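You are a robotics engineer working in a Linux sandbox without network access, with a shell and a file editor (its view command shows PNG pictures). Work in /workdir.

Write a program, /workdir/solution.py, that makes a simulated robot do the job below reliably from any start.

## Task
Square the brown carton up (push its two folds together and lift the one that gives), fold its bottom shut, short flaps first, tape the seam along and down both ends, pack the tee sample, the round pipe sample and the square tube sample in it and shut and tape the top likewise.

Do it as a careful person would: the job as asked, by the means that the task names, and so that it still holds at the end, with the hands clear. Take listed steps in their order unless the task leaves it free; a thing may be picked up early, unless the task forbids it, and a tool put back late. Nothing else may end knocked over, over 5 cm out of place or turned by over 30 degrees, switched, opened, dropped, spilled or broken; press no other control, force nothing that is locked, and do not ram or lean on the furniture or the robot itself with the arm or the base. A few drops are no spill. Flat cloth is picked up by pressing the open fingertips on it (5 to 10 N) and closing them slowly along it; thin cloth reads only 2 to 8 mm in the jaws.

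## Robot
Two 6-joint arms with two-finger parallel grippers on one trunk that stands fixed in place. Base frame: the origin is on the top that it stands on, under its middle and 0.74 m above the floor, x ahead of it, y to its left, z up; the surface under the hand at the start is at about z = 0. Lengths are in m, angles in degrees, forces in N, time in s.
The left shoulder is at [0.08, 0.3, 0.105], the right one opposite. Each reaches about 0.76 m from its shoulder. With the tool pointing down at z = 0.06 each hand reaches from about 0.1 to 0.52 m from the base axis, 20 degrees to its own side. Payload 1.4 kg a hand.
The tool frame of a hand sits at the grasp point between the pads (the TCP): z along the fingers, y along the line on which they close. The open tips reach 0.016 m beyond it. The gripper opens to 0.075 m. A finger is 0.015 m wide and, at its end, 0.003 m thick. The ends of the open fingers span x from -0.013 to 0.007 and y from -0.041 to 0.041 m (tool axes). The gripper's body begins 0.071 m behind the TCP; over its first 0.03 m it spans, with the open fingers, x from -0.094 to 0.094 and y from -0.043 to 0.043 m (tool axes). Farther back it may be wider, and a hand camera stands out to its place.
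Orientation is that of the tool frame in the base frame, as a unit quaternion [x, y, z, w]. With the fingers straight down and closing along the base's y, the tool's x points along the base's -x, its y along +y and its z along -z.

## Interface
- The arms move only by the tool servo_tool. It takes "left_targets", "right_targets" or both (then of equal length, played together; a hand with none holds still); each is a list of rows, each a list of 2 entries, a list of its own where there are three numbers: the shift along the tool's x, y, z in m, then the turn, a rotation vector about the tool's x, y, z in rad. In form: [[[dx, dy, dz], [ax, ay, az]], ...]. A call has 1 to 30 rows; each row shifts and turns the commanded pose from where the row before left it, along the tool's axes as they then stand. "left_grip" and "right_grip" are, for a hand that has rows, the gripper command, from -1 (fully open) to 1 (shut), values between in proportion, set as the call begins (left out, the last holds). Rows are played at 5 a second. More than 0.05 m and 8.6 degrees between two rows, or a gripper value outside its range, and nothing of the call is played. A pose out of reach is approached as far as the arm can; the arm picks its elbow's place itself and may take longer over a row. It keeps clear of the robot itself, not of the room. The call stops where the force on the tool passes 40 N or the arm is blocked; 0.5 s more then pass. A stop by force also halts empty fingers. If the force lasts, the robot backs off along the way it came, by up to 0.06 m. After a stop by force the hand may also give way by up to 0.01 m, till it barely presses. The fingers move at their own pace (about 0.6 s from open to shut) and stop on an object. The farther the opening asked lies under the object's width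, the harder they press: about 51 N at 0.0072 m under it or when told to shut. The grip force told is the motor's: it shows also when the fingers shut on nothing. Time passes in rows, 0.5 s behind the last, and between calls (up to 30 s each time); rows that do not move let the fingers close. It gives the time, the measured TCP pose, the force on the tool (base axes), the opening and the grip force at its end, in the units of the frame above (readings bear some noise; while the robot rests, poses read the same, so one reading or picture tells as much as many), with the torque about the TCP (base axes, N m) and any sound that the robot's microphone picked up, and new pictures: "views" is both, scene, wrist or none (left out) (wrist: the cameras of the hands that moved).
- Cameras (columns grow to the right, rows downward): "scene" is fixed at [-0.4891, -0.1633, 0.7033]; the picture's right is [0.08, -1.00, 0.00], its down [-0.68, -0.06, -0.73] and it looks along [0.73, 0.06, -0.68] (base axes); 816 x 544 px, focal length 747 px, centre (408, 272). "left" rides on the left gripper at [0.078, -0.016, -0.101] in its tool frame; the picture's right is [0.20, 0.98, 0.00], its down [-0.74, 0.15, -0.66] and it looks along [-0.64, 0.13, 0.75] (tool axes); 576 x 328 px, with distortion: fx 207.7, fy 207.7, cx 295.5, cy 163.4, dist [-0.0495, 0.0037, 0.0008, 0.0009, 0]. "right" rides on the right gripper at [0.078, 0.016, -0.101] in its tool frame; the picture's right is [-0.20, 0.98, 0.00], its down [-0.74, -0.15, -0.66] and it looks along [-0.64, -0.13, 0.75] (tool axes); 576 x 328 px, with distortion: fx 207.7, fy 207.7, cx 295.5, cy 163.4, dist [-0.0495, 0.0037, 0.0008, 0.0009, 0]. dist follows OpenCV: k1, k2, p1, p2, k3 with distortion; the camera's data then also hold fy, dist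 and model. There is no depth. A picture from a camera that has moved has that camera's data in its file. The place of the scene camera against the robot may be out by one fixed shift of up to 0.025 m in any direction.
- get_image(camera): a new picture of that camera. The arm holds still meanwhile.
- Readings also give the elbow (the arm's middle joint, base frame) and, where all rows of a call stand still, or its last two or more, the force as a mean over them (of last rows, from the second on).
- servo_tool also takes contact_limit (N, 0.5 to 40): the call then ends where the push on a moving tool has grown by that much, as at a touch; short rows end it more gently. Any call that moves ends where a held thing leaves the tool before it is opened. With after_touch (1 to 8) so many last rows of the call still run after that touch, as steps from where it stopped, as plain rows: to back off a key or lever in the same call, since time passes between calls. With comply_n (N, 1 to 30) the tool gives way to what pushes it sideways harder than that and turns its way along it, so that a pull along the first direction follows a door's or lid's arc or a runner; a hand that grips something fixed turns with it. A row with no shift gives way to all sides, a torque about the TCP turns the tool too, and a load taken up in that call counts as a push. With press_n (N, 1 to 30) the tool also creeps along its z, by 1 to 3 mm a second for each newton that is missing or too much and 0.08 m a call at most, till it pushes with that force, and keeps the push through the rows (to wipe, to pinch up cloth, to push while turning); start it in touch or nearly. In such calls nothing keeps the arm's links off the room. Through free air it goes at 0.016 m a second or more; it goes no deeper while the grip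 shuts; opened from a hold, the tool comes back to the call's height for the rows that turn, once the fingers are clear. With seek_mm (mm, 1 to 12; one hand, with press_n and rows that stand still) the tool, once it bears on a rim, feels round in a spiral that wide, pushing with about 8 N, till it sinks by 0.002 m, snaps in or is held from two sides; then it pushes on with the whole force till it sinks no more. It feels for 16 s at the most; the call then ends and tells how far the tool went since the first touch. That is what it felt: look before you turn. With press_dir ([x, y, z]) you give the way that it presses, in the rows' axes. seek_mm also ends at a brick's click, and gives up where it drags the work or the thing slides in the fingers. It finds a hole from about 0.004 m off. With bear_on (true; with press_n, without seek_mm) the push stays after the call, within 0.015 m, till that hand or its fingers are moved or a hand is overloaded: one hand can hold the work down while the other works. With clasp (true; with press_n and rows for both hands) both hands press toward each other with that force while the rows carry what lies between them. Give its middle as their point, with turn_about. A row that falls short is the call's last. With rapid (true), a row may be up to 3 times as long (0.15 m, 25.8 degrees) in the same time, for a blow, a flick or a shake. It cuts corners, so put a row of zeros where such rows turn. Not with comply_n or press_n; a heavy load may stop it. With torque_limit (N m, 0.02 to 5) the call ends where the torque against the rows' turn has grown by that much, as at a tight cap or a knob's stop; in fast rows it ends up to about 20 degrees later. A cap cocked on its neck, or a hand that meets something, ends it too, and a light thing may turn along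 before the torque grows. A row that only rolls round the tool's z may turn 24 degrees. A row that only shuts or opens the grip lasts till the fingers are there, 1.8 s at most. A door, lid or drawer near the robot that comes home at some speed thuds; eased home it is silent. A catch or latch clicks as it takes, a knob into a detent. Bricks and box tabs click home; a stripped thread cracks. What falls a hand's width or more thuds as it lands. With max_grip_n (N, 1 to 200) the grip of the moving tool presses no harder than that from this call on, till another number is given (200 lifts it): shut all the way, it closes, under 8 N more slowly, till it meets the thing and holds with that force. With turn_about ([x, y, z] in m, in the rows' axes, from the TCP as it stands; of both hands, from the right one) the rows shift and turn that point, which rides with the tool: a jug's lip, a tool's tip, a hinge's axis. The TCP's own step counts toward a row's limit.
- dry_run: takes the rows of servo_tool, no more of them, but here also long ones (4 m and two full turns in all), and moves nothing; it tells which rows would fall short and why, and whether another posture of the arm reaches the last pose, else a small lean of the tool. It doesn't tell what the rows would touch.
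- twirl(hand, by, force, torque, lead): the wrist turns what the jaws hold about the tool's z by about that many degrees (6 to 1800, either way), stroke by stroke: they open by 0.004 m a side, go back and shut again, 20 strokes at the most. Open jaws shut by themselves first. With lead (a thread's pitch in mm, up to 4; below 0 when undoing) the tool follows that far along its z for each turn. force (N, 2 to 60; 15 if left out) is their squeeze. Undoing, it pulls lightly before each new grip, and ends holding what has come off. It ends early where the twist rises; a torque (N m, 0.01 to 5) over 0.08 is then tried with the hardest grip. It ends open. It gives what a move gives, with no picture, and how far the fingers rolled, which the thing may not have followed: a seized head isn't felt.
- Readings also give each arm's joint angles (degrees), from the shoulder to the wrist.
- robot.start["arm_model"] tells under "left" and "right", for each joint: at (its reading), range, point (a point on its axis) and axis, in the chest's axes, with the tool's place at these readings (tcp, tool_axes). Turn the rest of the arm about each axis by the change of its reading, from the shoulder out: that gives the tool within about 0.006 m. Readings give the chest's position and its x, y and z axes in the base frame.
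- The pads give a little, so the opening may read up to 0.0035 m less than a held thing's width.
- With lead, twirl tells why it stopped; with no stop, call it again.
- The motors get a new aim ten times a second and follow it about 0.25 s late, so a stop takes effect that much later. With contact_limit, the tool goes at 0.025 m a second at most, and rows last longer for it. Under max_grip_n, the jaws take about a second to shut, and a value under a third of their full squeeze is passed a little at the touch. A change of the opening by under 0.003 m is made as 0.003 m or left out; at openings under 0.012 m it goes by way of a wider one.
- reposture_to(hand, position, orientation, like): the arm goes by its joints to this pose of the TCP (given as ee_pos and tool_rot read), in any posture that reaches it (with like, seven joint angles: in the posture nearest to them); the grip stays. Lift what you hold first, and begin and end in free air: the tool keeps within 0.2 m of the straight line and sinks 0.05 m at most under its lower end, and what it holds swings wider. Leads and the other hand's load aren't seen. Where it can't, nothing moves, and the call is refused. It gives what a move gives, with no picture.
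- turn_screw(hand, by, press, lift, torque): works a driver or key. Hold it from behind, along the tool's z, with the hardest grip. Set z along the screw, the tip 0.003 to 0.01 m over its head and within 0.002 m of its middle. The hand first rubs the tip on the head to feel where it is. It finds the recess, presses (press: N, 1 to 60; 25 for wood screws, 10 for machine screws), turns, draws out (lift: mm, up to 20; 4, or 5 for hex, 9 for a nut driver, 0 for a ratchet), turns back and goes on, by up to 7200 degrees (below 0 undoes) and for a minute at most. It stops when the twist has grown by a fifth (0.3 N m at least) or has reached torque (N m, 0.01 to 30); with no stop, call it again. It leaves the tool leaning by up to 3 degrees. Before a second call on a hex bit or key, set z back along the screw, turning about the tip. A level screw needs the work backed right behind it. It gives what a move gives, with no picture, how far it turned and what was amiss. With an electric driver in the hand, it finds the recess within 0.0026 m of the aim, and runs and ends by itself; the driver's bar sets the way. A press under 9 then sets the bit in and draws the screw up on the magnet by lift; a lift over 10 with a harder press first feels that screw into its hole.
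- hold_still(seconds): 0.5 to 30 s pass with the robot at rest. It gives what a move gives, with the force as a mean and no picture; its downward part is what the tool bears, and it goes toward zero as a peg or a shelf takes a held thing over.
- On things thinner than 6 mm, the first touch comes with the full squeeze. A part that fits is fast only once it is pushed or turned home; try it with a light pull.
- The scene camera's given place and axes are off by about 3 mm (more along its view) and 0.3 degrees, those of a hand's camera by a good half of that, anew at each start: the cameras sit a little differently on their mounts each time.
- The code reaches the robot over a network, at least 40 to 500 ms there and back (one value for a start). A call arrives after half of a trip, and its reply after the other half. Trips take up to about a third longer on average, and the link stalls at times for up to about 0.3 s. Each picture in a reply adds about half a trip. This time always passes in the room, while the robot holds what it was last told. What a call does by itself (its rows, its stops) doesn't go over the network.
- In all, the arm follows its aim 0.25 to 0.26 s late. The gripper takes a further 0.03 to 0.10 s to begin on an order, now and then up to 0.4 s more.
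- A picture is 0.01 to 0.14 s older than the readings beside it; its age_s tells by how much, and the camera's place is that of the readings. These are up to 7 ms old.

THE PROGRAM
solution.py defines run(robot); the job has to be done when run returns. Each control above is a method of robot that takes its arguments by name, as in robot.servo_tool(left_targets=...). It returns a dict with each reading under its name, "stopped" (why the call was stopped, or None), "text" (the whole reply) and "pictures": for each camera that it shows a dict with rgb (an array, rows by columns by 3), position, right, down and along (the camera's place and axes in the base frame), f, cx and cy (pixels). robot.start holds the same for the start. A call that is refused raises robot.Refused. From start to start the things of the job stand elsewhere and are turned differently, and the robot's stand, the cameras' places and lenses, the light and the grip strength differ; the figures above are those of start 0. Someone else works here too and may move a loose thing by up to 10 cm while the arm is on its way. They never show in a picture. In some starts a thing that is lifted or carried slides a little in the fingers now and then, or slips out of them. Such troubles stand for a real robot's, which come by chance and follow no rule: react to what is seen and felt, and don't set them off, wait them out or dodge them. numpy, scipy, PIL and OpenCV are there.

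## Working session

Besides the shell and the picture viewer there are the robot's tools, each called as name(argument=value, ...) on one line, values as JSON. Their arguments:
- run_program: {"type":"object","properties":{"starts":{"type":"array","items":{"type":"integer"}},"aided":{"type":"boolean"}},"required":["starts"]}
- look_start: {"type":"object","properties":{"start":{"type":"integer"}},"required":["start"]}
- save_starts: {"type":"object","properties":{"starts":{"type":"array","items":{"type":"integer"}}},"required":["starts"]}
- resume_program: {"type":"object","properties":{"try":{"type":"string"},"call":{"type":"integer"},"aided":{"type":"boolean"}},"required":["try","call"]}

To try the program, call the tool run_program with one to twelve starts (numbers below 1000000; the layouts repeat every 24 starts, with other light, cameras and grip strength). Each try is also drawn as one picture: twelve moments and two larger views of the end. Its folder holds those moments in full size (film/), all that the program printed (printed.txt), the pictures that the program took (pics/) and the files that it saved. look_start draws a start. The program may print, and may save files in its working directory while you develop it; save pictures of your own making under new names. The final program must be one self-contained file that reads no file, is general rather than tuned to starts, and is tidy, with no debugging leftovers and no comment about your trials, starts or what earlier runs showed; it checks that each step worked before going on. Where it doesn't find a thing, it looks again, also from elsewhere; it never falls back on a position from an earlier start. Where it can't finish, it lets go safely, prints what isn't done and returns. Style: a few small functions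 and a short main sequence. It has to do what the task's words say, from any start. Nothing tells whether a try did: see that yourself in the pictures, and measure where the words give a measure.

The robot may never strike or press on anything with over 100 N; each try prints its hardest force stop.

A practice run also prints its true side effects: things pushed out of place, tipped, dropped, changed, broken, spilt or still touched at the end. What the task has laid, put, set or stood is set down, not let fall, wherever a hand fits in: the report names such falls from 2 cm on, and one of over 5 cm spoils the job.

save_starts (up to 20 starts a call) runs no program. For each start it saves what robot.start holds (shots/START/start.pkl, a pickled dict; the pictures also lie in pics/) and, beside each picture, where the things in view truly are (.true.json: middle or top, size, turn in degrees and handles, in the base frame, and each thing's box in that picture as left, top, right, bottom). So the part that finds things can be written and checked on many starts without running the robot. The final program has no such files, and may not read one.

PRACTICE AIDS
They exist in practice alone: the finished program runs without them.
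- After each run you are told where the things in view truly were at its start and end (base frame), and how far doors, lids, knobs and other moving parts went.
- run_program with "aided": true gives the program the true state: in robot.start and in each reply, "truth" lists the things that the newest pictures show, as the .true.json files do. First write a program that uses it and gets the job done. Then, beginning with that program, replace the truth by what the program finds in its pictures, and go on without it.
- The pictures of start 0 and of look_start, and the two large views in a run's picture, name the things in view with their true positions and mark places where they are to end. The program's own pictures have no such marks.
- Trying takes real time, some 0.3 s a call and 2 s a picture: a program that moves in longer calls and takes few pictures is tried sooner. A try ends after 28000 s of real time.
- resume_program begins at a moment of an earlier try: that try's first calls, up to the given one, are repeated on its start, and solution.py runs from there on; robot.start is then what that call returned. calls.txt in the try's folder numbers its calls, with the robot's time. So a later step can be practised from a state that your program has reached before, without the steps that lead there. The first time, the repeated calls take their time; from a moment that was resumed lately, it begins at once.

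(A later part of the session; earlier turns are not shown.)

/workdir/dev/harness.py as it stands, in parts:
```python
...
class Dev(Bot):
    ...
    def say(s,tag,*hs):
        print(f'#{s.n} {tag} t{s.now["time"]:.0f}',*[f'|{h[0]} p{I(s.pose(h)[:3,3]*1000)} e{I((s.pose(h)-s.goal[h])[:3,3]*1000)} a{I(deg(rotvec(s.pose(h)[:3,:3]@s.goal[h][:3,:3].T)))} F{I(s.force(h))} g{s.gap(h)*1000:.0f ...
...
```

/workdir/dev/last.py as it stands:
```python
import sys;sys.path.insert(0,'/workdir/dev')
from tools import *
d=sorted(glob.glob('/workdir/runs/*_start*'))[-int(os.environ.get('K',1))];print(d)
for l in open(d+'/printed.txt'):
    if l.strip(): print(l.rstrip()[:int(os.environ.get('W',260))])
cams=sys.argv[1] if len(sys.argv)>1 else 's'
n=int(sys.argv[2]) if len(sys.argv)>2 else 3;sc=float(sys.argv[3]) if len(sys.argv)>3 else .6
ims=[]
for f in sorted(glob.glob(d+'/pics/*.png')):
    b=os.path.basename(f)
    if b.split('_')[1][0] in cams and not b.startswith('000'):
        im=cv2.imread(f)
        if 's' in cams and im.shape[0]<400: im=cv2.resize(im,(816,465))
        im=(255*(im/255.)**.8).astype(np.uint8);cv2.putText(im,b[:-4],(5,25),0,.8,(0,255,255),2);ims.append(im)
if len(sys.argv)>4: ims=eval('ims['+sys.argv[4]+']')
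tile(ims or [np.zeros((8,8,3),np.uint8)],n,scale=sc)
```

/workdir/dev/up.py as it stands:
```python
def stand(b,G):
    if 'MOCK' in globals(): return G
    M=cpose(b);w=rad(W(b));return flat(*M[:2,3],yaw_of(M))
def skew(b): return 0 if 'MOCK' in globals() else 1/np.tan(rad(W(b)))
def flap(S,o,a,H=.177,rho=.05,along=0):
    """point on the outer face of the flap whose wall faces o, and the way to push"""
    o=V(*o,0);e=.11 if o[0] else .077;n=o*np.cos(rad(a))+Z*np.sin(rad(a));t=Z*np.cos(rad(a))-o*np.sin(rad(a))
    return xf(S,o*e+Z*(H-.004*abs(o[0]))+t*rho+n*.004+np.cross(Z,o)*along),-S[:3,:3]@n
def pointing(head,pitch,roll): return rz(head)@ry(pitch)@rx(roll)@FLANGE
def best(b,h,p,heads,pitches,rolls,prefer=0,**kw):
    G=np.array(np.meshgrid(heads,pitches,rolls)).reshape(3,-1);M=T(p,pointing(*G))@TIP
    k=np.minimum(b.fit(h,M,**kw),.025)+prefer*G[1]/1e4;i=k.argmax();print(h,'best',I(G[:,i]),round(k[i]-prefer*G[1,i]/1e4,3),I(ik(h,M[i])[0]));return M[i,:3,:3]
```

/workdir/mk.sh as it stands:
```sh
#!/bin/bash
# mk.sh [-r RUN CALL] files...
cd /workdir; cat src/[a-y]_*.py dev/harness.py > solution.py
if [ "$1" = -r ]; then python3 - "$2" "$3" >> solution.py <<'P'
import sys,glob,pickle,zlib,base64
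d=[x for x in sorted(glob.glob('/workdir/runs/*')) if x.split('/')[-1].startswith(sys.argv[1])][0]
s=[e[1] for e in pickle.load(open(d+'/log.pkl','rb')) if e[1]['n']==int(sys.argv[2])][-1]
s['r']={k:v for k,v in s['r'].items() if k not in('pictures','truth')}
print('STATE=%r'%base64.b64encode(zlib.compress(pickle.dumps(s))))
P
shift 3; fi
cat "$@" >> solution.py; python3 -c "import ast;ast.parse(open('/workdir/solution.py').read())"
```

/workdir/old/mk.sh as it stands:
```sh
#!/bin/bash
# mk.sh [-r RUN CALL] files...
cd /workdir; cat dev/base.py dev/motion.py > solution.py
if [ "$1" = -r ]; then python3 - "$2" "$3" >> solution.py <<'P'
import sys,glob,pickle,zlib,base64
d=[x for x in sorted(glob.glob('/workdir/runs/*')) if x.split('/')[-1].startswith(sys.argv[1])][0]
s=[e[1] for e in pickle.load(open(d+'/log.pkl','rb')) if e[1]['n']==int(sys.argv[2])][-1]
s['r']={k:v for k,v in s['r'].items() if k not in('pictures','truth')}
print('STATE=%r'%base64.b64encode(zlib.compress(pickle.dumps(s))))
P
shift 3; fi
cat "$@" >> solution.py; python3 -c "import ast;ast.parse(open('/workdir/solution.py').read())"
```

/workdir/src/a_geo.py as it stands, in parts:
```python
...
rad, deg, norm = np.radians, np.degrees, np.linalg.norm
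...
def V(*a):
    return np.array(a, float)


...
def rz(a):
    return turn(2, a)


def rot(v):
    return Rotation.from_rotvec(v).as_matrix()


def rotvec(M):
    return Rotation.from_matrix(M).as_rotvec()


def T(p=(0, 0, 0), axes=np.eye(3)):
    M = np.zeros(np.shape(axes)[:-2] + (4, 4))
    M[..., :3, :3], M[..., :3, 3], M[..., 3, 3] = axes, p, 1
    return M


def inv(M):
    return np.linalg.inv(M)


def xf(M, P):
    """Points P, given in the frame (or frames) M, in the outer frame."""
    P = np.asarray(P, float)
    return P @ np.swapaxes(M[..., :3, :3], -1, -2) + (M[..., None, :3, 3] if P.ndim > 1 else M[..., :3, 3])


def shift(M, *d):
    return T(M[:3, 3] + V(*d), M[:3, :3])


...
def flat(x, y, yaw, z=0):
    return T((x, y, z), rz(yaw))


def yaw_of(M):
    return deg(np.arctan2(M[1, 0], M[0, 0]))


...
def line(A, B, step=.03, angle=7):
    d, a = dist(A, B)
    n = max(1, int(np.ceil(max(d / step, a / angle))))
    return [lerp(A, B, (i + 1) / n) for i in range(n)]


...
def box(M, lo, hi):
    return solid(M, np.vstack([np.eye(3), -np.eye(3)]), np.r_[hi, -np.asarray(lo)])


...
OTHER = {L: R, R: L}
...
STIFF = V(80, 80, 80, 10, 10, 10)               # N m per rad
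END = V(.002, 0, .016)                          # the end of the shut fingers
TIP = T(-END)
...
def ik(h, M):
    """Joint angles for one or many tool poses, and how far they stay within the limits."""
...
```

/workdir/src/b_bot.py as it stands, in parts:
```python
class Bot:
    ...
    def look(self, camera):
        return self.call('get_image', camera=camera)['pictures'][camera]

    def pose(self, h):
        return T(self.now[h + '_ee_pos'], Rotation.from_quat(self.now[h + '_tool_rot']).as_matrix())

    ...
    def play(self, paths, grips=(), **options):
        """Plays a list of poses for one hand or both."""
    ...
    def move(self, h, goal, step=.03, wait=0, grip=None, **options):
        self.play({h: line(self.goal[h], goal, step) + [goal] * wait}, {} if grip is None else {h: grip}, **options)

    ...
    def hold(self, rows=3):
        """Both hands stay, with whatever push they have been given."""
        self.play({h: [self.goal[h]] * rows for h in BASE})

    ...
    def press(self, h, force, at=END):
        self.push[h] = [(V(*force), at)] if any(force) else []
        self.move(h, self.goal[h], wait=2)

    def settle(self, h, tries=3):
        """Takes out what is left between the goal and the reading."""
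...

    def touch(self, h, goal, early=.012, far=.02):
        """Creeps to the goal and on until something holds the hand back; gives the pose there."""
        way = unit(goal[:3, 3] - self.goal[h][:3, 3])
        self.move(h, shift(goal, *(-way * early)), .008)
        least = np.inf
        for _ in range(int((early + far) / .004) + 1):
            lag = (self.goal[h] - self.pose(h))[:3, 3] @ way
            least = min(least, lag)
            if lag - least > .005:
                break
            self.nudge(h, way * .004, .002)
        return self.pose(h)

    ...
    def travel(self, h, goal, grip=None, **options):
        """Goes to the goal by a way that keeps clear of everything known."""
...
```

```bash
cd /workdir; W=190 python3 dev/last.py s 2 .7
```

```text
/workdir/runs/046_start12
#129 pre t246 |l p(243,-120,233) e(1,0,0) a(0,0,-1) F(1,-5,4) g0 |r p(426,-369,239) e(1,0,1) a(0,0,0) F(2,0,-1) g0 W84.4 B0/2/0/-1 T1/-0/1/? C(331,-237,127)(-53,0,-90)
#131 [22, 22] t249 |l p(267,-142,224) e(-2,13,-8) a(3,1,0) F(-7,13,-6) g0 |r p(388,-319,237) e(4,-5,2) a(-1,-1,-1) F(9,-5,7) g0 W79.3 B11/32/0/-4 T1/-0/2/1 C(321,-245,127)(-51,0,-90)
#132 [44, 44] t251 |l p(270,-139,196) e(-8,29,-27) a(8,3,0) F(-8,16,-7) g0 |r p(380,-313,230) e(7,-12,3) a(-2,-2,-2) F(9,-7,6) g0 W78.8 B4/42/0/-7 T1/-0/2/1 C(320,-248,127)(-51,0,-90)
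#133 [66, 66] t252 |l p(272,-144,192) e(-14,35,-16) a(9,3,-1) F(-8,15,-1) g0 |r p(375,-309,220) e(8,-18,8) a(-4,-3,-3) F(8,-7,8) g0 W80.9 B6/53/0/-8 T1/-0/2/0 C(322,-253,126)(-51,0,-90)
#134 [88, 88] t254 |l p(273,-147,190) e(-17,37,0) a(7,2,-1) F(-6,8,12) g0 |r p(372,-309,214) e(10,-22,20) a(-5,-5,-3) F(5,-6,10) g0 W82.8 B6/59/0/-8 T1/-0/2/0 C(324,-256,126)(-51,0,-90)
! arms #135 -0.004
#135 [110, 110] t256 |l p(278,-164,191) e(-12,20,18) a(2,1,-1) F(-8,14,4) g0 |r p(377,-310,198) e(13,-22,23) a(-5,-7,-3) F(4,-1,8) g0 W87.3 B6/84/0/-2 T1/-0/1/0 C(337,-272,126)(-50,0,-90)
#136 [106] t257 |r p(370,-300,189) e(7,-13,11) a(-3,-3,-2) F(3,-1,7) g0 W87.4 B6/93/0/-2 T1/-0/1/0 C(338,-273,126)(-50,0,-90)
#137 [123] t258 |r p(370,-302,174) e(4,-11,10) a(-3,-2,-1) F(2,2,7) g0 W87.3 B6/106/0/-2 T1/-0/1/0 C(338,-273,126)(-50,0,-90)
#138 [140] t260 |r p(376,-308,164) e(5,-10,12) a(-3,-3,-1) F(-1,2,7) g0 W87.3 B5/116/0/-2 T1/-0/1/0 C(342,-277,126)(-50,0,-90)
#140 held t272 |r p(377,-308,163) e(6,-10,11) a(-2,-3,-1) F(-1,2,6) g0 W87.2 B5/117/0/-2 T1/-0/1/0 C(343,-278,126)(-50,0,-90)
#141 [80] t275 |r p(364,-291,204) e(0,-3,3) a(-1,-1,-1) F(-4,0,-4) g0 W86.8 B4/70/0/-2 T1/-0/1/0 C(346,-283,126)(-50,0,-90)
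#144 [106] t279 |l p(282,-169,157) e(-8,15,-19) a(5,3,-1) F(-6,12,-7) g0 W86.9 B1/70/0/-2 T1/-0/1/0 C(359,-301,127)(-50,0,-90)
#145 [123] t280 |l p(278,-165,151) e(-10,17,-12) a(5,3,-1) F(-6,14,-7) g0 W88.3 B3/70/0/-2 T1/-0/1/0 C(360,-303,127)(-50,0,-90)
#146 [140] t282 |l p(271,-157,145) e(-12,18,-7) a(4,3,-1) F(-5,12,-6) g0 W88.5 B2/70/0/-2 T1/-0/1/0 C(360,-303,127)(-50,0,-90)
#148 held t294 |l p(271,-155,143) e(-13,20,-9) a(5,3,-1) F(-6,12,-5) g0 W88.5 B2/70/0/-2 T1/-0/1/0 C(360,-303,127)(-50,0,-90)
#149 [80] t297 |l p(291,-182,187) e(2,0,-11) a(2,1,-1) F(3,-5,0) g0 W87.8 B2/70/0/-2 T1/-0/1/0 C(370,-313,127)(-49,0,-90)
#150 rel t298 W87.8 B2/70/0/-1 T1/-0/1/0 C(370,-313,127)(-49,0,-90)
END call 150
```

View /workdir/viz/a.png

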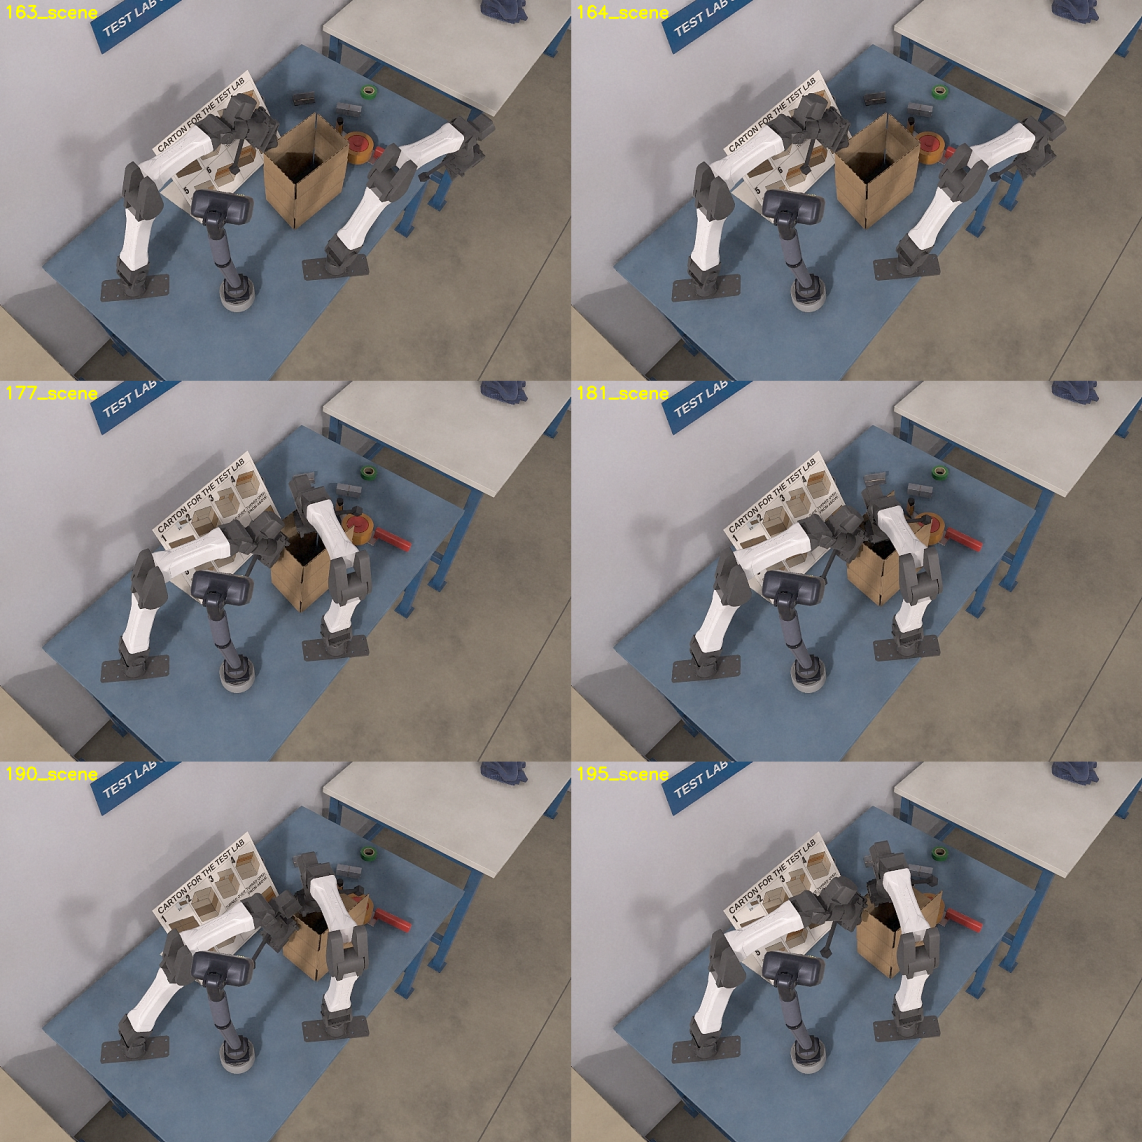

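```bash
cd /workdir
cat > dev/lib.py <<'E'
import sys,json,os,glob,pickle,time
for f in sorted(glob.glob('/workdir/src/[a-y]_*.py')): exec(open(f).read())
np.set_printoptions(precision=4,suppress=True,linewidth=200)
def I(v): return '('+','.join(str(int(round(x))) for x in v)+')'
def start(s): return pickle.load(open(f'/workdir/shots/{s}/start.pkl','rb'))
def things(s,c): return {t['name']:t for t in json.load(open(f'/workdir/shots/{s}/pics/000_{c}.true.json'))['things']}
def truth(s): return {**things(s,'scene'),**things(s,'left'),**things(s,'right')}
def loadpic(path):
    p={k:(np.array(v) if isinstance(v,list) else v) for k,v in json.load(open(path[:-4]+'.json')).items()}
    p['rgb']=cv2.imread(path)[:,:,::-1].copy();return p
def tile(ims,n,path='/workdir/viz/a.png',scale=1):
    h=max(i.shape[0] for i in ims);w=max(i.shape[1] for i in ims)
    ims=[cv2.copyMakeBorder(i,0,h-i.shape[0],0,w-i.shape[1],0) for i in ims]
    while len(ims)%n: ims.append(ims[0]*0)
    o=np.vstack([np.hstack(ims[i:i+n]) for i in range(0,len(ims),n)])
    if scale!=1:o=cv2.resize(o,None,fx=scale,fy=scale,interpolation=cv2.INTER_AREA if scale<1 else cv2.INTER_CUBIC)
    cv2.imwrite(path,o)
LAY=[s for s in range(24) if s!=21]
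def campose(p): return T(p['position'],Rotation.from_matrix(np.stack([p['right'],p['down'],p['along']],1)).as_matrix())
def proj(pic,K,P):
    P=xf(inv(K),P);x=P[...,0]/P[...,2];y=P[...,1]/P[...,2]
    if 'dist' in pic:
        k1,k2,p1,p2,k3=pic['dist'];r=x*x+y*y;f=1+k1*r+k2*r*r+k3*r**3
        x,y=x*f+2*p1*x*y+p2*(r+2*x*x),y*f+p1*(r+2*y*y)+2*p2*x*y
    return np.stack([pic['f']*x+pic['cx'],pic.get('fy',pic['f'])*y+pic['cy']],-1)
E
cat > dev/cal.py <<'E'
exec(open('/workdir/dev/lib.py').read())
from scipy.optimize import least_squares
CORN=np.array([[i,j,k] for i in(-1,1) for j in(-1,1) for k in(-1,1)],float)
def boxes(D,yaw,s=(.003,.003,.0375)):
    o={}
    for n,t in D.items():
        if n.startswith('brown carton') and 'centre' in t:
            w=n.split();l=.11 if len(w)==2 or w[2] in('front','back') else .075
            half=(l-(s[0] if l>.1 else s[1]),s[2],.002) if 'flap' in n else (l,.05,.002)
            o[n]=xf(T(t['centre'],rz(yaw)),CORN*half)
    return o
def flatyaw(D):
    P=[(V(*D[a]['centre'])-D[b]['centre']) for a,b in[(f'brown carton {k} top flap',f'brown carton {k} bottom flap') for k in('left','right','front','back')] if a in D and b in D]
    P+=[rz(90)@(V(*D[a]['centre'])-D[b]['centre']) for a,b in[('brown carton back'+k,'brown carton left'+k) for k in(' wall',' top flap',' bottom flap')] if a in D and b in D]
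    v=np.sum(P,0);return deg(np.arctan2(v[1],v[0]))-90
def resid(pic,K,D,B):
    h,w=pic['rgb'].shape[:2] if 'rgb' in pic else (328,576);r=[]
    for n,P in B.items():
        if n not in D: continue
        uv=proj(pic,K,P);m=np.r_[uv.min(0),uv.max(0)];b=V(*D[n]['box'])
        if b[0]>1 and b[1]>1 and b[2]<w-2 and b[3]<h-2: r+=list(m-b)
    return np.array(r)
def solve(pic,D,B):
    K=campose(pic)
    if len(resid(pic,K,D,B))<12: return None
    o=least_squares(lambda x:resid(pic,K@T(x[:3],rot(x[3:])),D,B),np.zeros(6),loss='soft_l1');return K@T(o.x[:3],rot(o.x[3:])),o.fun
if __name__=='__main__':
  for s in LAY[:12]:
    A=truth(s);B=boxes(A,flatyaw(A));S=start(s)
    for c in('scene','right','left'):
        r=solve(S['pictures'][c],things(s,c),B)
        if r: K=campose(S['pictures'][c]);print(s,c,len(r[1]),I((r[0]-K)[:3,3]*1000),deg(rotvec(r[0][:3,:3]@K[:3,:3].T)).round(1),r[1].std().round(2),r[1].reshape(-1,4).mean(0).round(1))
E
python3 dev/cal.py
```

```text
0 scene 36 (18,23,10) [-1.3  0.5 -0.4] 17.67 [ -0.1 -12.7  15.    0.4]Traceback (most recent call last):
  File "/workdir/dev/cal.py", line 31, in <module>
    r=solve(S['pictures'][c],things(s,c),B)
  File "/workdir/dev/cal.py", line 25, in solve
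    if len(resid(pic,K,D,B))<12: return None
           ~~~~~^^^^^^^^^^^
  File "/workdir/dev/cal.py", line 20, in resid
    uv=proj(pic,K,P);m=np.r_[uv.min(0),uv.max(0)];b=V(*D[n]['box'])
                                                       ~~~~^^^^^^^
KeyError: 'box'
```

```bash
cd /workdir; python3 - <<'E'
s=open('dev/cal.py').read()
s=s.replace("o[n]=xf(T(t['centre'],rz(yaw)),CORN*half)","o[n]=t['centre']+CORN*abs(xf(T((0,0,0),rz(yaw)),CORN*half)).max(0)").replace("if n not in D: continue","if 'box' not in D.get(n,()): continue")
open('dev/cal.py','w').write(s)
E
python3 dev/cal.py
```

```text
0 scene 36 (-4,-28,85) [ 2.5  2.3 -0.6] 18.19 [ -0.5 -13.9  14.4   2. ]
1 scene 28 (24,-81,231) [1.  7.  4.3] 12.52 [-3.2 -9.7  9.5  2.9]
2 scene 36 (-133,-42,30) [ 6.6 -4.5 -6.6] 16.86 [ -1.9 -10.1   6.6   3. ]
3 scene 36 (263,-6,746) [-0.6 19.2  3.3] 10.33 [-3.2 -7.   3.8  2.7]
4 scene 36 (-138,-37,-56) [ 4.1 -5.9 -3.2] 13.0 [-0.7 -7.8  9.   2.7]
5 scene 36 (295,402,58) [-21.4  17.2  -2.2] 12.91 [-0.7 -8.1  4.   0.5]
6 scene 36 (66,-1,354) [-0.3 15.1  3.9] 16.72 [-8.6 -8.8 13.5  4.2]
7 scene 36 (244,470,270) [-22.2  23.6  -6.1] 17.38 [-7.1 -7.   7.3  5.3]
8 scene 36 (260,446,202) [-22.6  21.4  -4.8] 17.66 [-8.9 -8.5  8.7  5.6]
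9 scene 32 (-345,-294,-149) [ 15.6 -13.6  -4.2] 16.09 [-3.6 -9.7 14.4  8.9]
10 scene 32 (-96,141,38) [-5.1 -2.3 -1.1] 19.84 [ -1.9 -17.5  10.2   8. ]
11 scene 28 (-361,169,42) [ -0.7 -16.5  -5.5] 17.19 [-4.7 -8.6  0.6  8. ]
```

```bash
cd /workdir; python3 - <<'E'
exec(open('dev/cal.py').read().split("if __name__")[0])
for s in(0,):
    A=truth(s);y=flatyaw(A);print(y);S=start(s);p=S['pictures']['scene'];K=campose(p);D=things(s,'scene')
    for n,t in D.items():
        if 'carton' in n and 'centre' in t:
            w=n.split();l=.11 if len(w)==2 or w[2] in('front','back') else .075
            half=(l,.0375,.002) if 'flap' in n else (l,.05,.002)
            uv=proj(p,K,xf(T(t['centre'],rz(y)),CORN*half));print(n,t['box'],I(np.r_[uv.min(0),uv.max(0)]-t['box']),t.get('size'))
print(things(0,'right'))
E
```

```text
-44.962478211314775
brown carton [337, 376, 494, 452] (0,-78,33,-12) [0.22, 0.101, 0.004]
brown carton back top flap [396, 227, 549, 326] (-3,-7,-1,-5) None
brown carton back wall [432, 252, 561, 377] (0,-7,44,-10) None
brown carton back bottom flap [492, 300, 656, 416] (-4,-16,-4,-9) None
brown carton front top flap [302, 298, 433, 393] (-2,-29,37,-8) None
brown carton left top flap [303, 298, 433, 393] (-2,-8,0,-10) None
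brown carton left wall [338, 330, 488, 448] (-2,-10,-1,-11) None
brown carton front bottom flap [394, 378, 542, 498] (-3,-36,32,-12) None
brown carton left bottom flap [392, 375, 534, 493] (-4,-10,-3,-12) None
{'brown carton': {'name': 'brown carton', 'centre': [0.103, -0.145, 0.002], 'size': [0.22, 0.101, 0.004], 'yaw': -45.0, 'tilt': 0, 'foot_top_z': [0.0, 0.004]}, 'tee sample': {'name': 'tee sample', 'centre': [0.693, -0.204, 0.018], 'size': [0.08, 0.048, 0.036], 'yaw': -148.0, 'tilt': 0, 'foot_top_z': [0.0, 0.036], 'box': [339, 214, 375, 254]}, 'brown carton inside': {'name': 'brown carton inside', 'top': [0.071, -0.176, 0.079], 'size': [0.208, 0.138], 'yaw': -45.0}, 'round pipe sample': {'name': 'round pipe sample', 'centre': [0.582, -0.17, 0.019], 'size': [0.048, 0.048, 0.038], 'yaw': -133.0, 'tilt': 0, 'foot_top_z': [0.0, 0.038]}, 'square tube sample': {'name': 'square tube sample', 'centre': [0.753, -0.38, 0.015], 'size': [0.09, 0.03, 0.03], 'yaw': 40.0, 'tilt': 0, 'foot_top_z': [0.0, 0.03], 'box': [255, 240, 296, 268]}, 'red tape gun': {'name': 'red tape gun', 'centre': [0.401, -0.41, 0.029], 'size': [0.307, 0.125, 0.058], 'yaw': 50.0, 'tilt': 0, 'foot_top_z': [0.0, 0.058], 'handles': [[0.354, -0.492, 0.029]], 'box': [-8, 21, 287, 211]}, 'brown carton back top flap': {'name': 'brown carton back top flap', 'centre': [0.271, -0.188, 0.011], 'handles': [[0.292, -0.167, 0.011]], 'moves': 'turns', 'axis': [-0.71, 0.71, 0.0], 'pivot': [0.244, -0.215, 0.011], 'now': 0.0, 'shut_open': [90.0, 0.0], 'box': [284, -22, 416, 55]}, 'brown carton back wall': {'name': 'brown carton back wall', 'centre': [0.209, -0.251, 0.011], 'moves': 'turns', 'axis': [-0.71, -0.71, 0.0], 'pivot': [0.286, -0.329, 0.009], 'now': 178.0, 'shut_open': [90.0, 0.0], 'box': [261, -22, 292, -4]}, 'brown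 carton back bottom flap': {'name': 'brown carton back bottom flap', 'centre': [0.146, -0.314, 0.011], 'handles': [[0.15, -0.36, 0.011]], 'moves': 'turns', 'axis': [0.71, -0.71, 0.0], 'pivot': [0.173, -0.287, 0.011], 'now': 0.0, 'shut_open': [90.0, 0.0]}, 'leaflet': {'name': 'leaflet', 'centre': [0.404, 0.04, 0.133], 'size': [0.42, 0.193, 0.265], 'yaw': -44.0, 'tilt': 0, 'foot_top_z': [0.0, 0.265], 'box': [390, -20, 595, 348]}, 'brown carton front top flap': {'name': 'brown carton front top flap', 'centre': [0.165, -0.082, 0.002], 'handles': [[0.186, -0.061, 0.002]], 'moves': 'turns', 'axis': [0.71, -0.71, 0.0], 'pivot': [0.138, -0.109, 0.002], 'now': 0.0, 'shut_open': [90.0, 0.0]}, 'insulating tape': {'name': 'insulating tape', 'centre': [0.697, -0.477, 0.01], 'size': [0.062, 0.062, 0.019], 'yaw': -51.0, 'tilt': 0, 'foot_top_z': [0.0, 0.019]}, 'brown carton left top flap': {'name': 'brown carton left top flap', 'centre': [0.138, -0.06, 0.008], 'handles': [[0.159, -0.039, 0.008]], 'moves': 'turns', 'axis': [-0.71, 0.71, -0.03], 'pivot': [0.111, -0.087, 0.008], 'now': 0.0, 'shut_open': [90.0, 0.0]}, 'brown carton left wall': {'name': 'brown carton left wall', 'centre': [0.078, -0.12, 0.008], 'moves': 'turns', 'axis': [-0.71, -0.71, 0.0], 'pivot': [0.131, -0.173, 0.009], 'now': 2.0, 'shut_open': [90.0, 0.0]}, 'brown carton front bottom flap': {'name': 'brown carton front bottom flap', 'centre': [0.04, -0.208, 0.002], 'handles': [[-0.007, -0.204, 0.002]], 'moves': 'turns', 'axis': [-0.71, 0.71, 0.0], 'pivot': [0.067, -0.181, 0.002], 'now': 0.0, 'shut_open': [90.0, 0.0]}, 'brown carton left bottom flap': {'name': 'brown carton left bottom flap', 'centre': [0.018, -0.18, 0.008], 'handles': [[0.014, -0.218, 0.009]], 'moves': 'turns', 'axis': [0.71, -0.71, 0.03], 'pivot': [0.045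, -0.153, 0.008], 'now': 0.0, 'shut_open': [90.0, 0.0]}}
```

```bash
cd /workdir; cat dev/gunplan.py; cat dev/p14.py; ls viz pics | head -30
```

```text
exec(open('dev/tools.py').read())
ROLLER=V(.141,-.050,.029)
NAT=T(ROLLER,rz(-5))            # native gun frame in bbox frame: origin at roller, -x along handle
GB=np.array([[0,0,0,.028],[-.05,.025,0,.03],[-.108,.051,0,.058],[-.18,.013,0,.02],[-.22,.013,0,.02],[-.26,.013,0,.02],[-.285,.013,0,.02]])
def grasp(beta,flip,x=-.20):
    """tool in the native gun frame; beta>0: fingers lean toward the nose; flip: camera toward the handle's end"""
    return T((x,.014,-.004),ry(-beta)@down(0 if flip else 180))
def gun_at(x,z,g):
    """native gun frame in the seam frame (x travel, z up)"""
    return T((x,0,z),ry(-g)@np.array([[-1,0,0],[0,0,1],[0,1,0.]]))
def keys(g0=88,g1=40,g2=85):
    a=.1265
    return [(-a-.02,-.045,g0),(-a,-.045,g0),(-a,.0125,g0),(-.04,.0125,g0-10),(.03,.0125,g0-15),(a,.0125,g1),(a,-.05,g1),(a,-.05,g2),(a+.03,-.05,g2)]
def score(S,G,obs,H,ks,v=0):
    out=[]
    for h in H:
        for x,z,g in ks:
            N=S@T((0,0,h))@gun_at(x,z,g);q,m=ik('right',N@G)
            P,r,_=balls('right',q,.022);c=selfclear('right',q,.022);Q=xf(N,GB[:,:3])
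            o=min(outside(P,r,obs),outside(Q,GB[:,3],obs));(s,e,w,cc)=chain('right',q)[1]
            own=min((seg(Q,s,e)-.04-GB[:,3]).min(),(seg(Q,e,w)-.035-GB[:,3]).min(),(seg(Q,V(.06,-.3,0),V(.06,-.3,.12))-.06-GB[:,3]).min(),(seg(Q,V(0,0,.1),V(-.195,0,.6))-.02-GB[:,3]).min(),(P[:,2]-r).min())
            out.append((m/400,c+.01,o,own))
            if v: print(h,x,z,g,q.round(0),round(m),np.round(out[-1][1:],3))
    S0=box(S,(-.114,-.079,0),(.114,.079,.25))
    k=outside(np.array([[.06,-.3,.1],[0,0,.05]]),V(.075,.05),[S0])
    k2=outside(xf(S,[(a,b,.01) for a in(-.114,0,.114) for b in(-.079,.079)]),0,obs)
    return min(np.min(out),k,k2+.005)
if __name__=='__main__':
    from scipy.optimize import minimize
    obs=[tent(layout(0)['leaf'][0])];rng=np.random.default_rng(0);res=[]
    for flip in(0,1):
      for beta in((-30,0,25,45) if flip==0 else (-45,-25,0,30)):
        G=grasp(beta,flip);f=lambda p:-score(T((p[0],p[1],0),rz(p[2]*300)),G,obs,(.183,.108),keys())+max(0,np.hypot(p[0]-.06,p[1]-.3)-.68)
        c=sorted([(f(p),tuple(p)) for p in rng.uniform((.15,-.35,-.6),(.5,.1,.6),(250,3))])[:2]
        for _,p in c:
            r=minimize(f,p,method='Nelder-Mead',options=dict(maxfev=120,initial_simplex=np.vstack([p,p+np.eye(3)*.04])));print(flip,beta,round(-r.fun,3),r.x[:2].round(3),round(r.x[2]*300),flush=True)
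def job(b):
    C=cframe(b);S=C@T((.15,.025,.013),rz(180));t=S[:3,0];b.bias[R]*=0
    at=lambda x,z,g,k=5:S@T((0,0,z+.0125),rx(-k))@gun_at(x,0,g)@GRASP
    b.travel(L,view(b,L,xf(C,(-.03,-.06,.12)),xf(C,(.18,.03,.02)),-22),'eye')
    for g,x,d in((90,-.05,.05),(120,-.04,.05),(75,.0,-.06)):
        b.move(R,at(x,.05,g),'pre');print(gun_truth(b))
        b.goal[R]=b.touch(R,at(x,0,g),early=.024,far=.01);M=b.goal[R];print(gun_truth(b))
        b.push[R]=[WEIGHT,(V(0,0,-15),GI[:3,3])];b.move(R,M,'press',wait=12);print(gun_truth(b));b.look('left')
        b.move(R,shift(M,*(t*d)),'go',ds=.004);print(gun_truth(b),b.r['right_moment']);M=b.goal[R]
        b.push[R]=[WEIGHT];b.move(R,shift(M,*(V(0,0,.05))),'up',ds=.005);print(gun_truth(b),b.r['right_moment']);b.look('left')
pics:

viz:
a.png
b.png
m0.png
m1.png
m2.png
m3.png
```

```bash
cd /workdir; python3 - <<'E'
s=open('src/b_bot.py').read()
s=s.replace('''    def touch(self''','''    def steer(self, paths, grips=(), **options):
        """Plays the paths against some load, and makes up in later moves for what the hands trail."""
        self.play(paths, grips, **options)
        for h in paths:
            error = ik(h, self.goal[h])[0] - ik(h, self.pose(h))[0]
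            self.bias[h] = np.clip(self.bias[h] + .7 * error, -500 / STIFF ** 1.2 - 1, 500 / STIFF ** 1.2 + 1)

    def relax(self, *hands):
        for h in hands:
            self.push[h], self.bias[h] = [], np.zeros(6)

    def touch(self''').replace("-500 / STIFF ** 1.2 - 1, 500 / STIFF ** 1.2 + 1","-LEAD, LEAD")
open('src/b_bot.py','w').write(s)
s=open('src/a_geo.py').read()
s=s.replace("END = V(","LEAD = V(3, 3, 3, 12, 12, 6)                    # the most by which a joint's aim is corrected\nEND = V(")
open('src/a_geo.py','w').write(s)
E
cat > dev/p22.py <<'E'
SAG={L:V(0,0,.009),R:V(0,0,.002)}
def job(b):
    b.look('scene');S=stand(b,flat(.332,-.241,-53));y=yaw_of(S);b.solids={k:v for k,v in b.solids.items() if k!='carton'};b.push={L:[],R:[]}
    O={L:(-1,0),R:(1,0)};rho=.058
    def at(h,a,d=0):
        p,n=flap(S,O[h],a,rho=rho);return T(p-n*d+SAG[h],pointing(y,np.interp(a,(0,60,110,150),(15,42,52,57)),0) if h==L else pointing(-5,70,-100))@TIP
    def arc(A,F,**kw):
        for h in A: b.push[h]=[(flap(S,O[h],A[h][1])[1]*F*min(1,.3+A[h][1]/70),END)]
        n=int(max(abs(u-v) for u,v in A.values())/5)+1
        b.steer({h:[at(h,a) for a in np.linspace(*A[h],n+1)[1:]] for h in A},**kw);b.say(str([v[1] for v in A.values()]),*A)
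    b.move(L,shift(b.goal[L],0,0,.05))
    b.solids['carton']=box(S,(-.12,-.08,0),(.12,.08,.252))
    b.travel(L,at(L,0,.025),grip=1);b.travel(R,at(R,0,.05),grip=1);b.settle(L);b.settle(R);b.say('pre',L,R)
    b.play({h:line(b.goal[h],at(h,0,.015*(h==R)),.01) for h in O})
    for a in range(0,90,15): arc({h:(a,a+15) for h in O},6,views='scene' if a==75 else 'none')
    for a in range(90,140,13): arc({h:(a,a+13) for h in O},6,views='scene' if a==129 else 'none')
    b.hold(28);b.hold(28);b.say('held',L,R)
    b.relax(L,R);arc({h:(142,75) for h in O},0);b.relax(L,R)
    b.play({h:line(b.goal[h],shift(b.goal[h],0,0,.04)) for h in O},views='scene');b.say('rel')
E
./mk.sh -r 045 121 dev/up.py dev/p22.py; python3 dev/mock.py 12 | cut -c1-200
```

```text
! arms #137 -0.011
! arms #138 -0.022
! arms #139 -0.025
! arms #140 -0.023
! arms #141 -0.015
! arms #142 -0.002
! arms #143 -0.002
! arms #144 -0.002
! arms #145 -0.011
! reach left (-67,48,14,74,-10,-10) -4.9 1 2
TROUBLE the left hand cannot reach there ['job:505', 'play:430', 'play:270']
END call 145
```

```bash
cd /workdir; python3 - <<'E'
s=open('dev/p22.py').read()
s=s.replace("(0,60,110,150),(15,42,52,57)","(0,80,110,150),(12,28,46,52)")
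s=s[:s.index("    for a in range(0,90,15)")]+'''    for a in range(0,75,15): arc({h:(a,a+15) for h in O},6,views='scene' if a==60 else 'none')
    for h in(R,L):
        for a in range(75,140,17): arc({h:(a,a+17)},6,views='scene' if a==126 else 'none')
        b.hold(28);b.hold(28);b.say('held',h)
        b.relax(h);arc({h:(143,80)},0);b.relax(h)
        if h==R: b.move(R,shift(at(R,90),*(S[:3,0]*.05)));b.press(R,(0,0,-6))
    b.relax(L,R)
    b.play({h:line(b.goal[h],shift(b.goal[h],0,0,.03)) for h in O},views='scene');b.say('rel')
'''
open('dev/p22.py','w').write(s)
E
./mk.sh -r 045 121 dev/up.py dev/p22.py; python3 dev/mock.py 12 | cut -c1-200
```

```text
END call 154
```

resume_program(try="045_start12", call=121, aided=true)

```text
start 12: the program ran to its end; ended at 256 s after 15 calls; force stops 0; side effects: lab carton right bottom is still touched; lab carton left bottom is still touched; lab carton back bottom is still touched; picture: runs/047_start12/film.png
truly, at the start (base frame, m): tee sample middle [0.763, -0.298, 0.018], turned 95.0 degrees; brown carton inside top [0.145, -0.155, 0.079], turned -72.0 degrees; round pipe sample middle [0.749, -0.124, 0.019], turned 77.0 degrees; square tube sample middle [0.68, -0.454, 0.015], turned -110.0 degrees; brown carton back top flap middle [0.318, -0.257, 0.011], turned to 0.0 degrees (shut 90.0, open 0.0); brown carton back wall middle [0.233, -0.284, 0.011], turned to 178.0 degrees (shut 90.0, open 0.0); red tape gun middle [0.471, -0.48, 0.029], turned 50.0 degrees; leaflet middle [0.466, 0.017, 0.133], turned -43.0 degrees; brown carton front top flap middle [0.273, -0.114, 0.002], turned to 0.0 degrees (shut 90.0, open 0.0); brown carton back bottom flap middle [0.149, -0.311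, 0.011], turned to 0.0 degrees (shut 90.0, open 0.0); brown carton left top flap middle [0.258, -0.082, 0.008], turned to 0.0 degrees (shut 90.0, open 0.0); brown carton left wall middle [0.177, -0.108, 0.008], turned to 2.0 degrees (shut 90.0, open 0.0); brown carton front bottom flap middle [0.103, -0.168, 0.002], turned to 0.0 degrees (shut 90.0, open 0.0); brown carton left bottom flap middle [0.096, -0.133, 0.008], turned to 0.0 degrees (shut 90.0, open 0.0)
truly, at the end (base frame, m): brown carton middle [0.232, -0.298, 0.126], turned -36.0 degrees; tee sample middle [0.763, -0.298, 0.018], turned 95.0 degrees; brown carton inside top [0.277, -0.236, 0.171], turned -36.0 degrees; round pipe sample middle [0.749, -0.124, 0.019], turned 77.0 degrees; square tube sample middle [0.68, -0.454, 0.015], turned -110.0 degrees; brown carton right bottom flap middle [0.378, -0.305, 0.197], turned to 51.9 degrees (shut 90.0, open 0.0); brown carton back bottom flap middle [0.382, -0.217, 0.209], turned to -32.3 degrees (shut 90.0, open 0.0); brown carton left bottom flap middle [0.215, -0.208, 0.21], turned to 13.3 degrees (shut 90.0, open 0.0); brown carton left wall middle [0.211, -0.2, 0.126], turned to 60.3 degrees (shut 90.0, open 0.0); brown carton right wall middle [0.391, -0.332, 0.126], turned to 60.3 degrees (shut 90.0, open 0.0); brown carton back wall middle [0.37, -0.234, 0.126], turned to 119.7 degrees (shut 90.0, open 0.0); brown carton front bottom flap middle [0.23, -0.301, 0.215], turned to -4.6 degrees (shut 90.0, open 0.0); brown carton left top flap middle [0.212, -0.2, 0.042], turned to 1.1 degrees (shut 90.0, open 0.0); brown carton back top flap middle [0.371, -0.233, 0.038], turned to -0.4 degrees (shut 90.0, open 0.0); brown carton right top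 flap middle [0.391, -0.333, 0.041], turned to -0.0 degrees (shut 90.0, open 0.0); brown carton front top flap middle [0.232, -0.298, 0.038], turned to 1.8 degrees (shut 90.0, open 0.0)
truly, parts that move: brown carton back top flap turns from 90 (shut) to 0 (open) degrees: 0 at the start, -1.5 to 1.5 on the way, -0.4 at the end; brown carton back wall turns from 90 (shut) to 0 (open) degrees: 178 at the start, 95.5 to 178 on the way, 119.7 at the end; brown carton front top flap turns from 90 (shut) to 0 (open) degrees: 0 at the start, 0 to 3 on the way, 1.8 at the end; brown carton back bottom flap turns from 90 (shut) to 0 (open) degrees: 0 at the start, -32.3 to 0 on the way, -32.3 at the end; brown carton left top flap turns from 90 (shut) to 0 (open) degrees: 0 at the start, 0 to 1.3 on the way, 1.1 at the end; brown carton left wall turns from 90 (shut) to 0 (open) degrees: 2 at the start, 2 to 84.5 on the way, 60.3 at the end; brown carton front bottom flap turns from 90 (shut) to 0 (open) degrees: 0 at the start, -4.7 to 0.2 on the way, -4.6 at the end; brown carton left bottom flap turns from 90 (shut) to 0 (open) degrees: 0 at the start, 0 to 15.3 on the way, 13.3 at the end
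```

```bash
cd /workdir; W=190 python3 dev/last.py s 2 .7 | sed 's/ T[-0-9?]*\/[^ ]*//'
```

```text
/workdir/runs/047_start12
#129 pre t246 |l p(240,-117,246) e(0,0,1) a(0,-1,0) F(1,0,4) g0 |r p(424,-370,247) e(-1,0,-1) a(0,0,0) F(1,0,-5) g0 W84.5 B0/-0/0/-1 C(332,-241,127)(-53,0,-90)
#131 [15, 15] t249 |l p(266,-147,244) e(2,2,-1) a(0,0,0) F(-4,10,-4) g0 |r p(388,-318,252) e(2,0,5) a(0,-1,0) F(8,-4,8) g0 W81.4 B15/23/0/-1 C(327,-242,127)(-51,0,-90)
#132 [30, 30] t250 |l p(274,-153,227) e(1,8,-14) a(3,1,1) F(-6,12,-3) g0 |r p(382,-311,245) e(4,-5,3) a(-1,-1,-1) F(9,-6,8) g0 W72.1 B15/33/-2/-9 C(317,-256,126)(-44,0,-90)
#133 [45, 45] t252 |l p(276,-161,211) e(-5,11,-23) a(5,2,0) F(-7,13,-2) g0 |r p(376,-302,240) e(6,-6,6) a(-2,-2,-1) F(9,-7,9) g0 W62.5 B13/39/-4/-20 C(307,-264,126)(-39,0,-90)
#134 [60, 60] t253 |l p(283,-180,209) e(-5,0,-14) a(2,2,-1) F(-6,12,0) g0 |r p(369,-290,231) e(5,-2,9) a(0,-3,-1) F(8,-7,12) g0 W58.3 B10/48/-3/-30 C(299,-264,126)(-36,0,-90)
#135 [75, 75] t255 |l p(287,-184,208) e(-5,2,-2) a(0,1,0) F(-8,14,1) g0 |r p(368,-288,228) e(8,-6,19) a(-1,-5,-1) F(5,-7,16) g0 W58.9 B13/?/-5/-32 C(300,-265,127)(-36,0,-90)
   >>#136 ['right hand out of reach, approached as far as the arm can: row 3 (row 3: the arm would meet the other arm; short by 0.004 m and 0.0 degrees)']
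TROUBLE stopped: None ['job:503', 'arc:496', 'steer:318', 'play:430']
END call 136
```

```bash
cd /workdir
cat > dev/p22.py <<'E'
SAG={L:V(0,0,.009),R:V(0,0,.002)}
def job(b):
    b.look('scene');S=stand(b,flat(.332,-.241,-53));y=yaw_of(S);b.solids={k:v for k,v in b.solids.items() if k!='carton'};b.push={L:[],R:[]}
    O={L:(-1,0),R:(1,0)};u=S[:3,0]
    def at(h,a,d=0,rho=.056):
        p,n=flap(S,O[h],a,rho=rho);return T(p-n*d+SAG[h],pointing(y,np.interp(a,(0,60,110,150),(0,35,46,54)),0) if h==L else pointing(-5,70,-100))@TIP
    def arc(h,A,F,**kw):
        for a0,a1 in zip(A,A[1:]):
            b.push[h]=[(flap(S,O[h],min(a1,115))[1]*F*min(1,.2+a1/60),END)]
            back=-b.push[h][0][0]@u*u
            o=OTHER[h];b.push[o]=[(back*(a1<90)*(1 if h==R else .4)+hold[o],END)]
            b.steer({h:[at(h,a) for a in np.linspace(a0,a1,int(abs(a1-a0)/5)+2)[1:]],o:[b.goal[o]]},**kw);b.say(str(a1),h)
    hold={L:0,R:0}
    wall=lambda d,z:T(xf(S,(-.114-d,0,z))+SAG[L],pointing(y,0,0))@TIP
    b.move(L,shift(b.goal[L],0,0,.05))
    b.solids['carton']=box(S,(-.12,-.08,0),(.12,.08,.252))
    b.travel(L,wall(.025,.16),grip=-1);b.travel(R,at(R,0,.05),grip=1);b.settle(L);b.settle(R);b.say('pre',L,R)
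    b.play({L:line(b.goal[L],wall(0,.16),.01),R:line(b.goal[R],at(R,0,.015),.01)})
    arc(R,(0,15,30,45,60,78,95),6);b.look('scene')
    b.relax(L);b.play({L:line(b.goal[L],wall(.025,.16))+line(wall(.025,.16),wall(.025,.28))+line(wall(.025,.28),wall(-.018,.28))},{L:-.3})
    b.goal[L]=b.touch(L,wall(-.018,.257));b.say('top',L);hold[L]=V(0,0,-5)
    arc(R,(95,112,129,146),7);b.hold(28);b.hold(12);b.say('held',R)
    b.relax(R);b.move(R,at(R,90,.015),.008);b.say('rest',R)
    rim=lambda z:T(xf(S,(.093,0,z)),pointing(-5,70,-60))@TIP
    b.move(R,rim(.205));b.settle(R);b.goal[R]=b.touch(R,rim(.18));hold[R]=V(0,0,-8);b.press(R,hold[R]);b.say('rim',R)
    b.relax(L);b.play({L:line(b.goal[L],wall(-.018,.28))+line(wall(-.018,.28),wall(.025,.28))+line(wall(.025,.28),at(L,0,.02))},{L:.4},views='scene')
    S=stand(b,S);b.settle(L);b.move(L,at(L,0),.01)
    arc(L,(0,15,30,45,60,78,95,112,129,146),6.5);b.hold(28);b.hold(12);b.say('held',L);b.look('scene')
    b.relax(L);b.move(L,at(L,90,.015),.008);b.relax(R)
    b.play({h:line(b.goal[h],shift(b.goal[h],0,0,.03)) for h in O},views='scene');b.say('rel')
E
./mk.sh -r 045 121 dev/up.py dev/p22.py; python3 dev/mock.py 12 | cut -c1-200
```

```text
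END call 190
```

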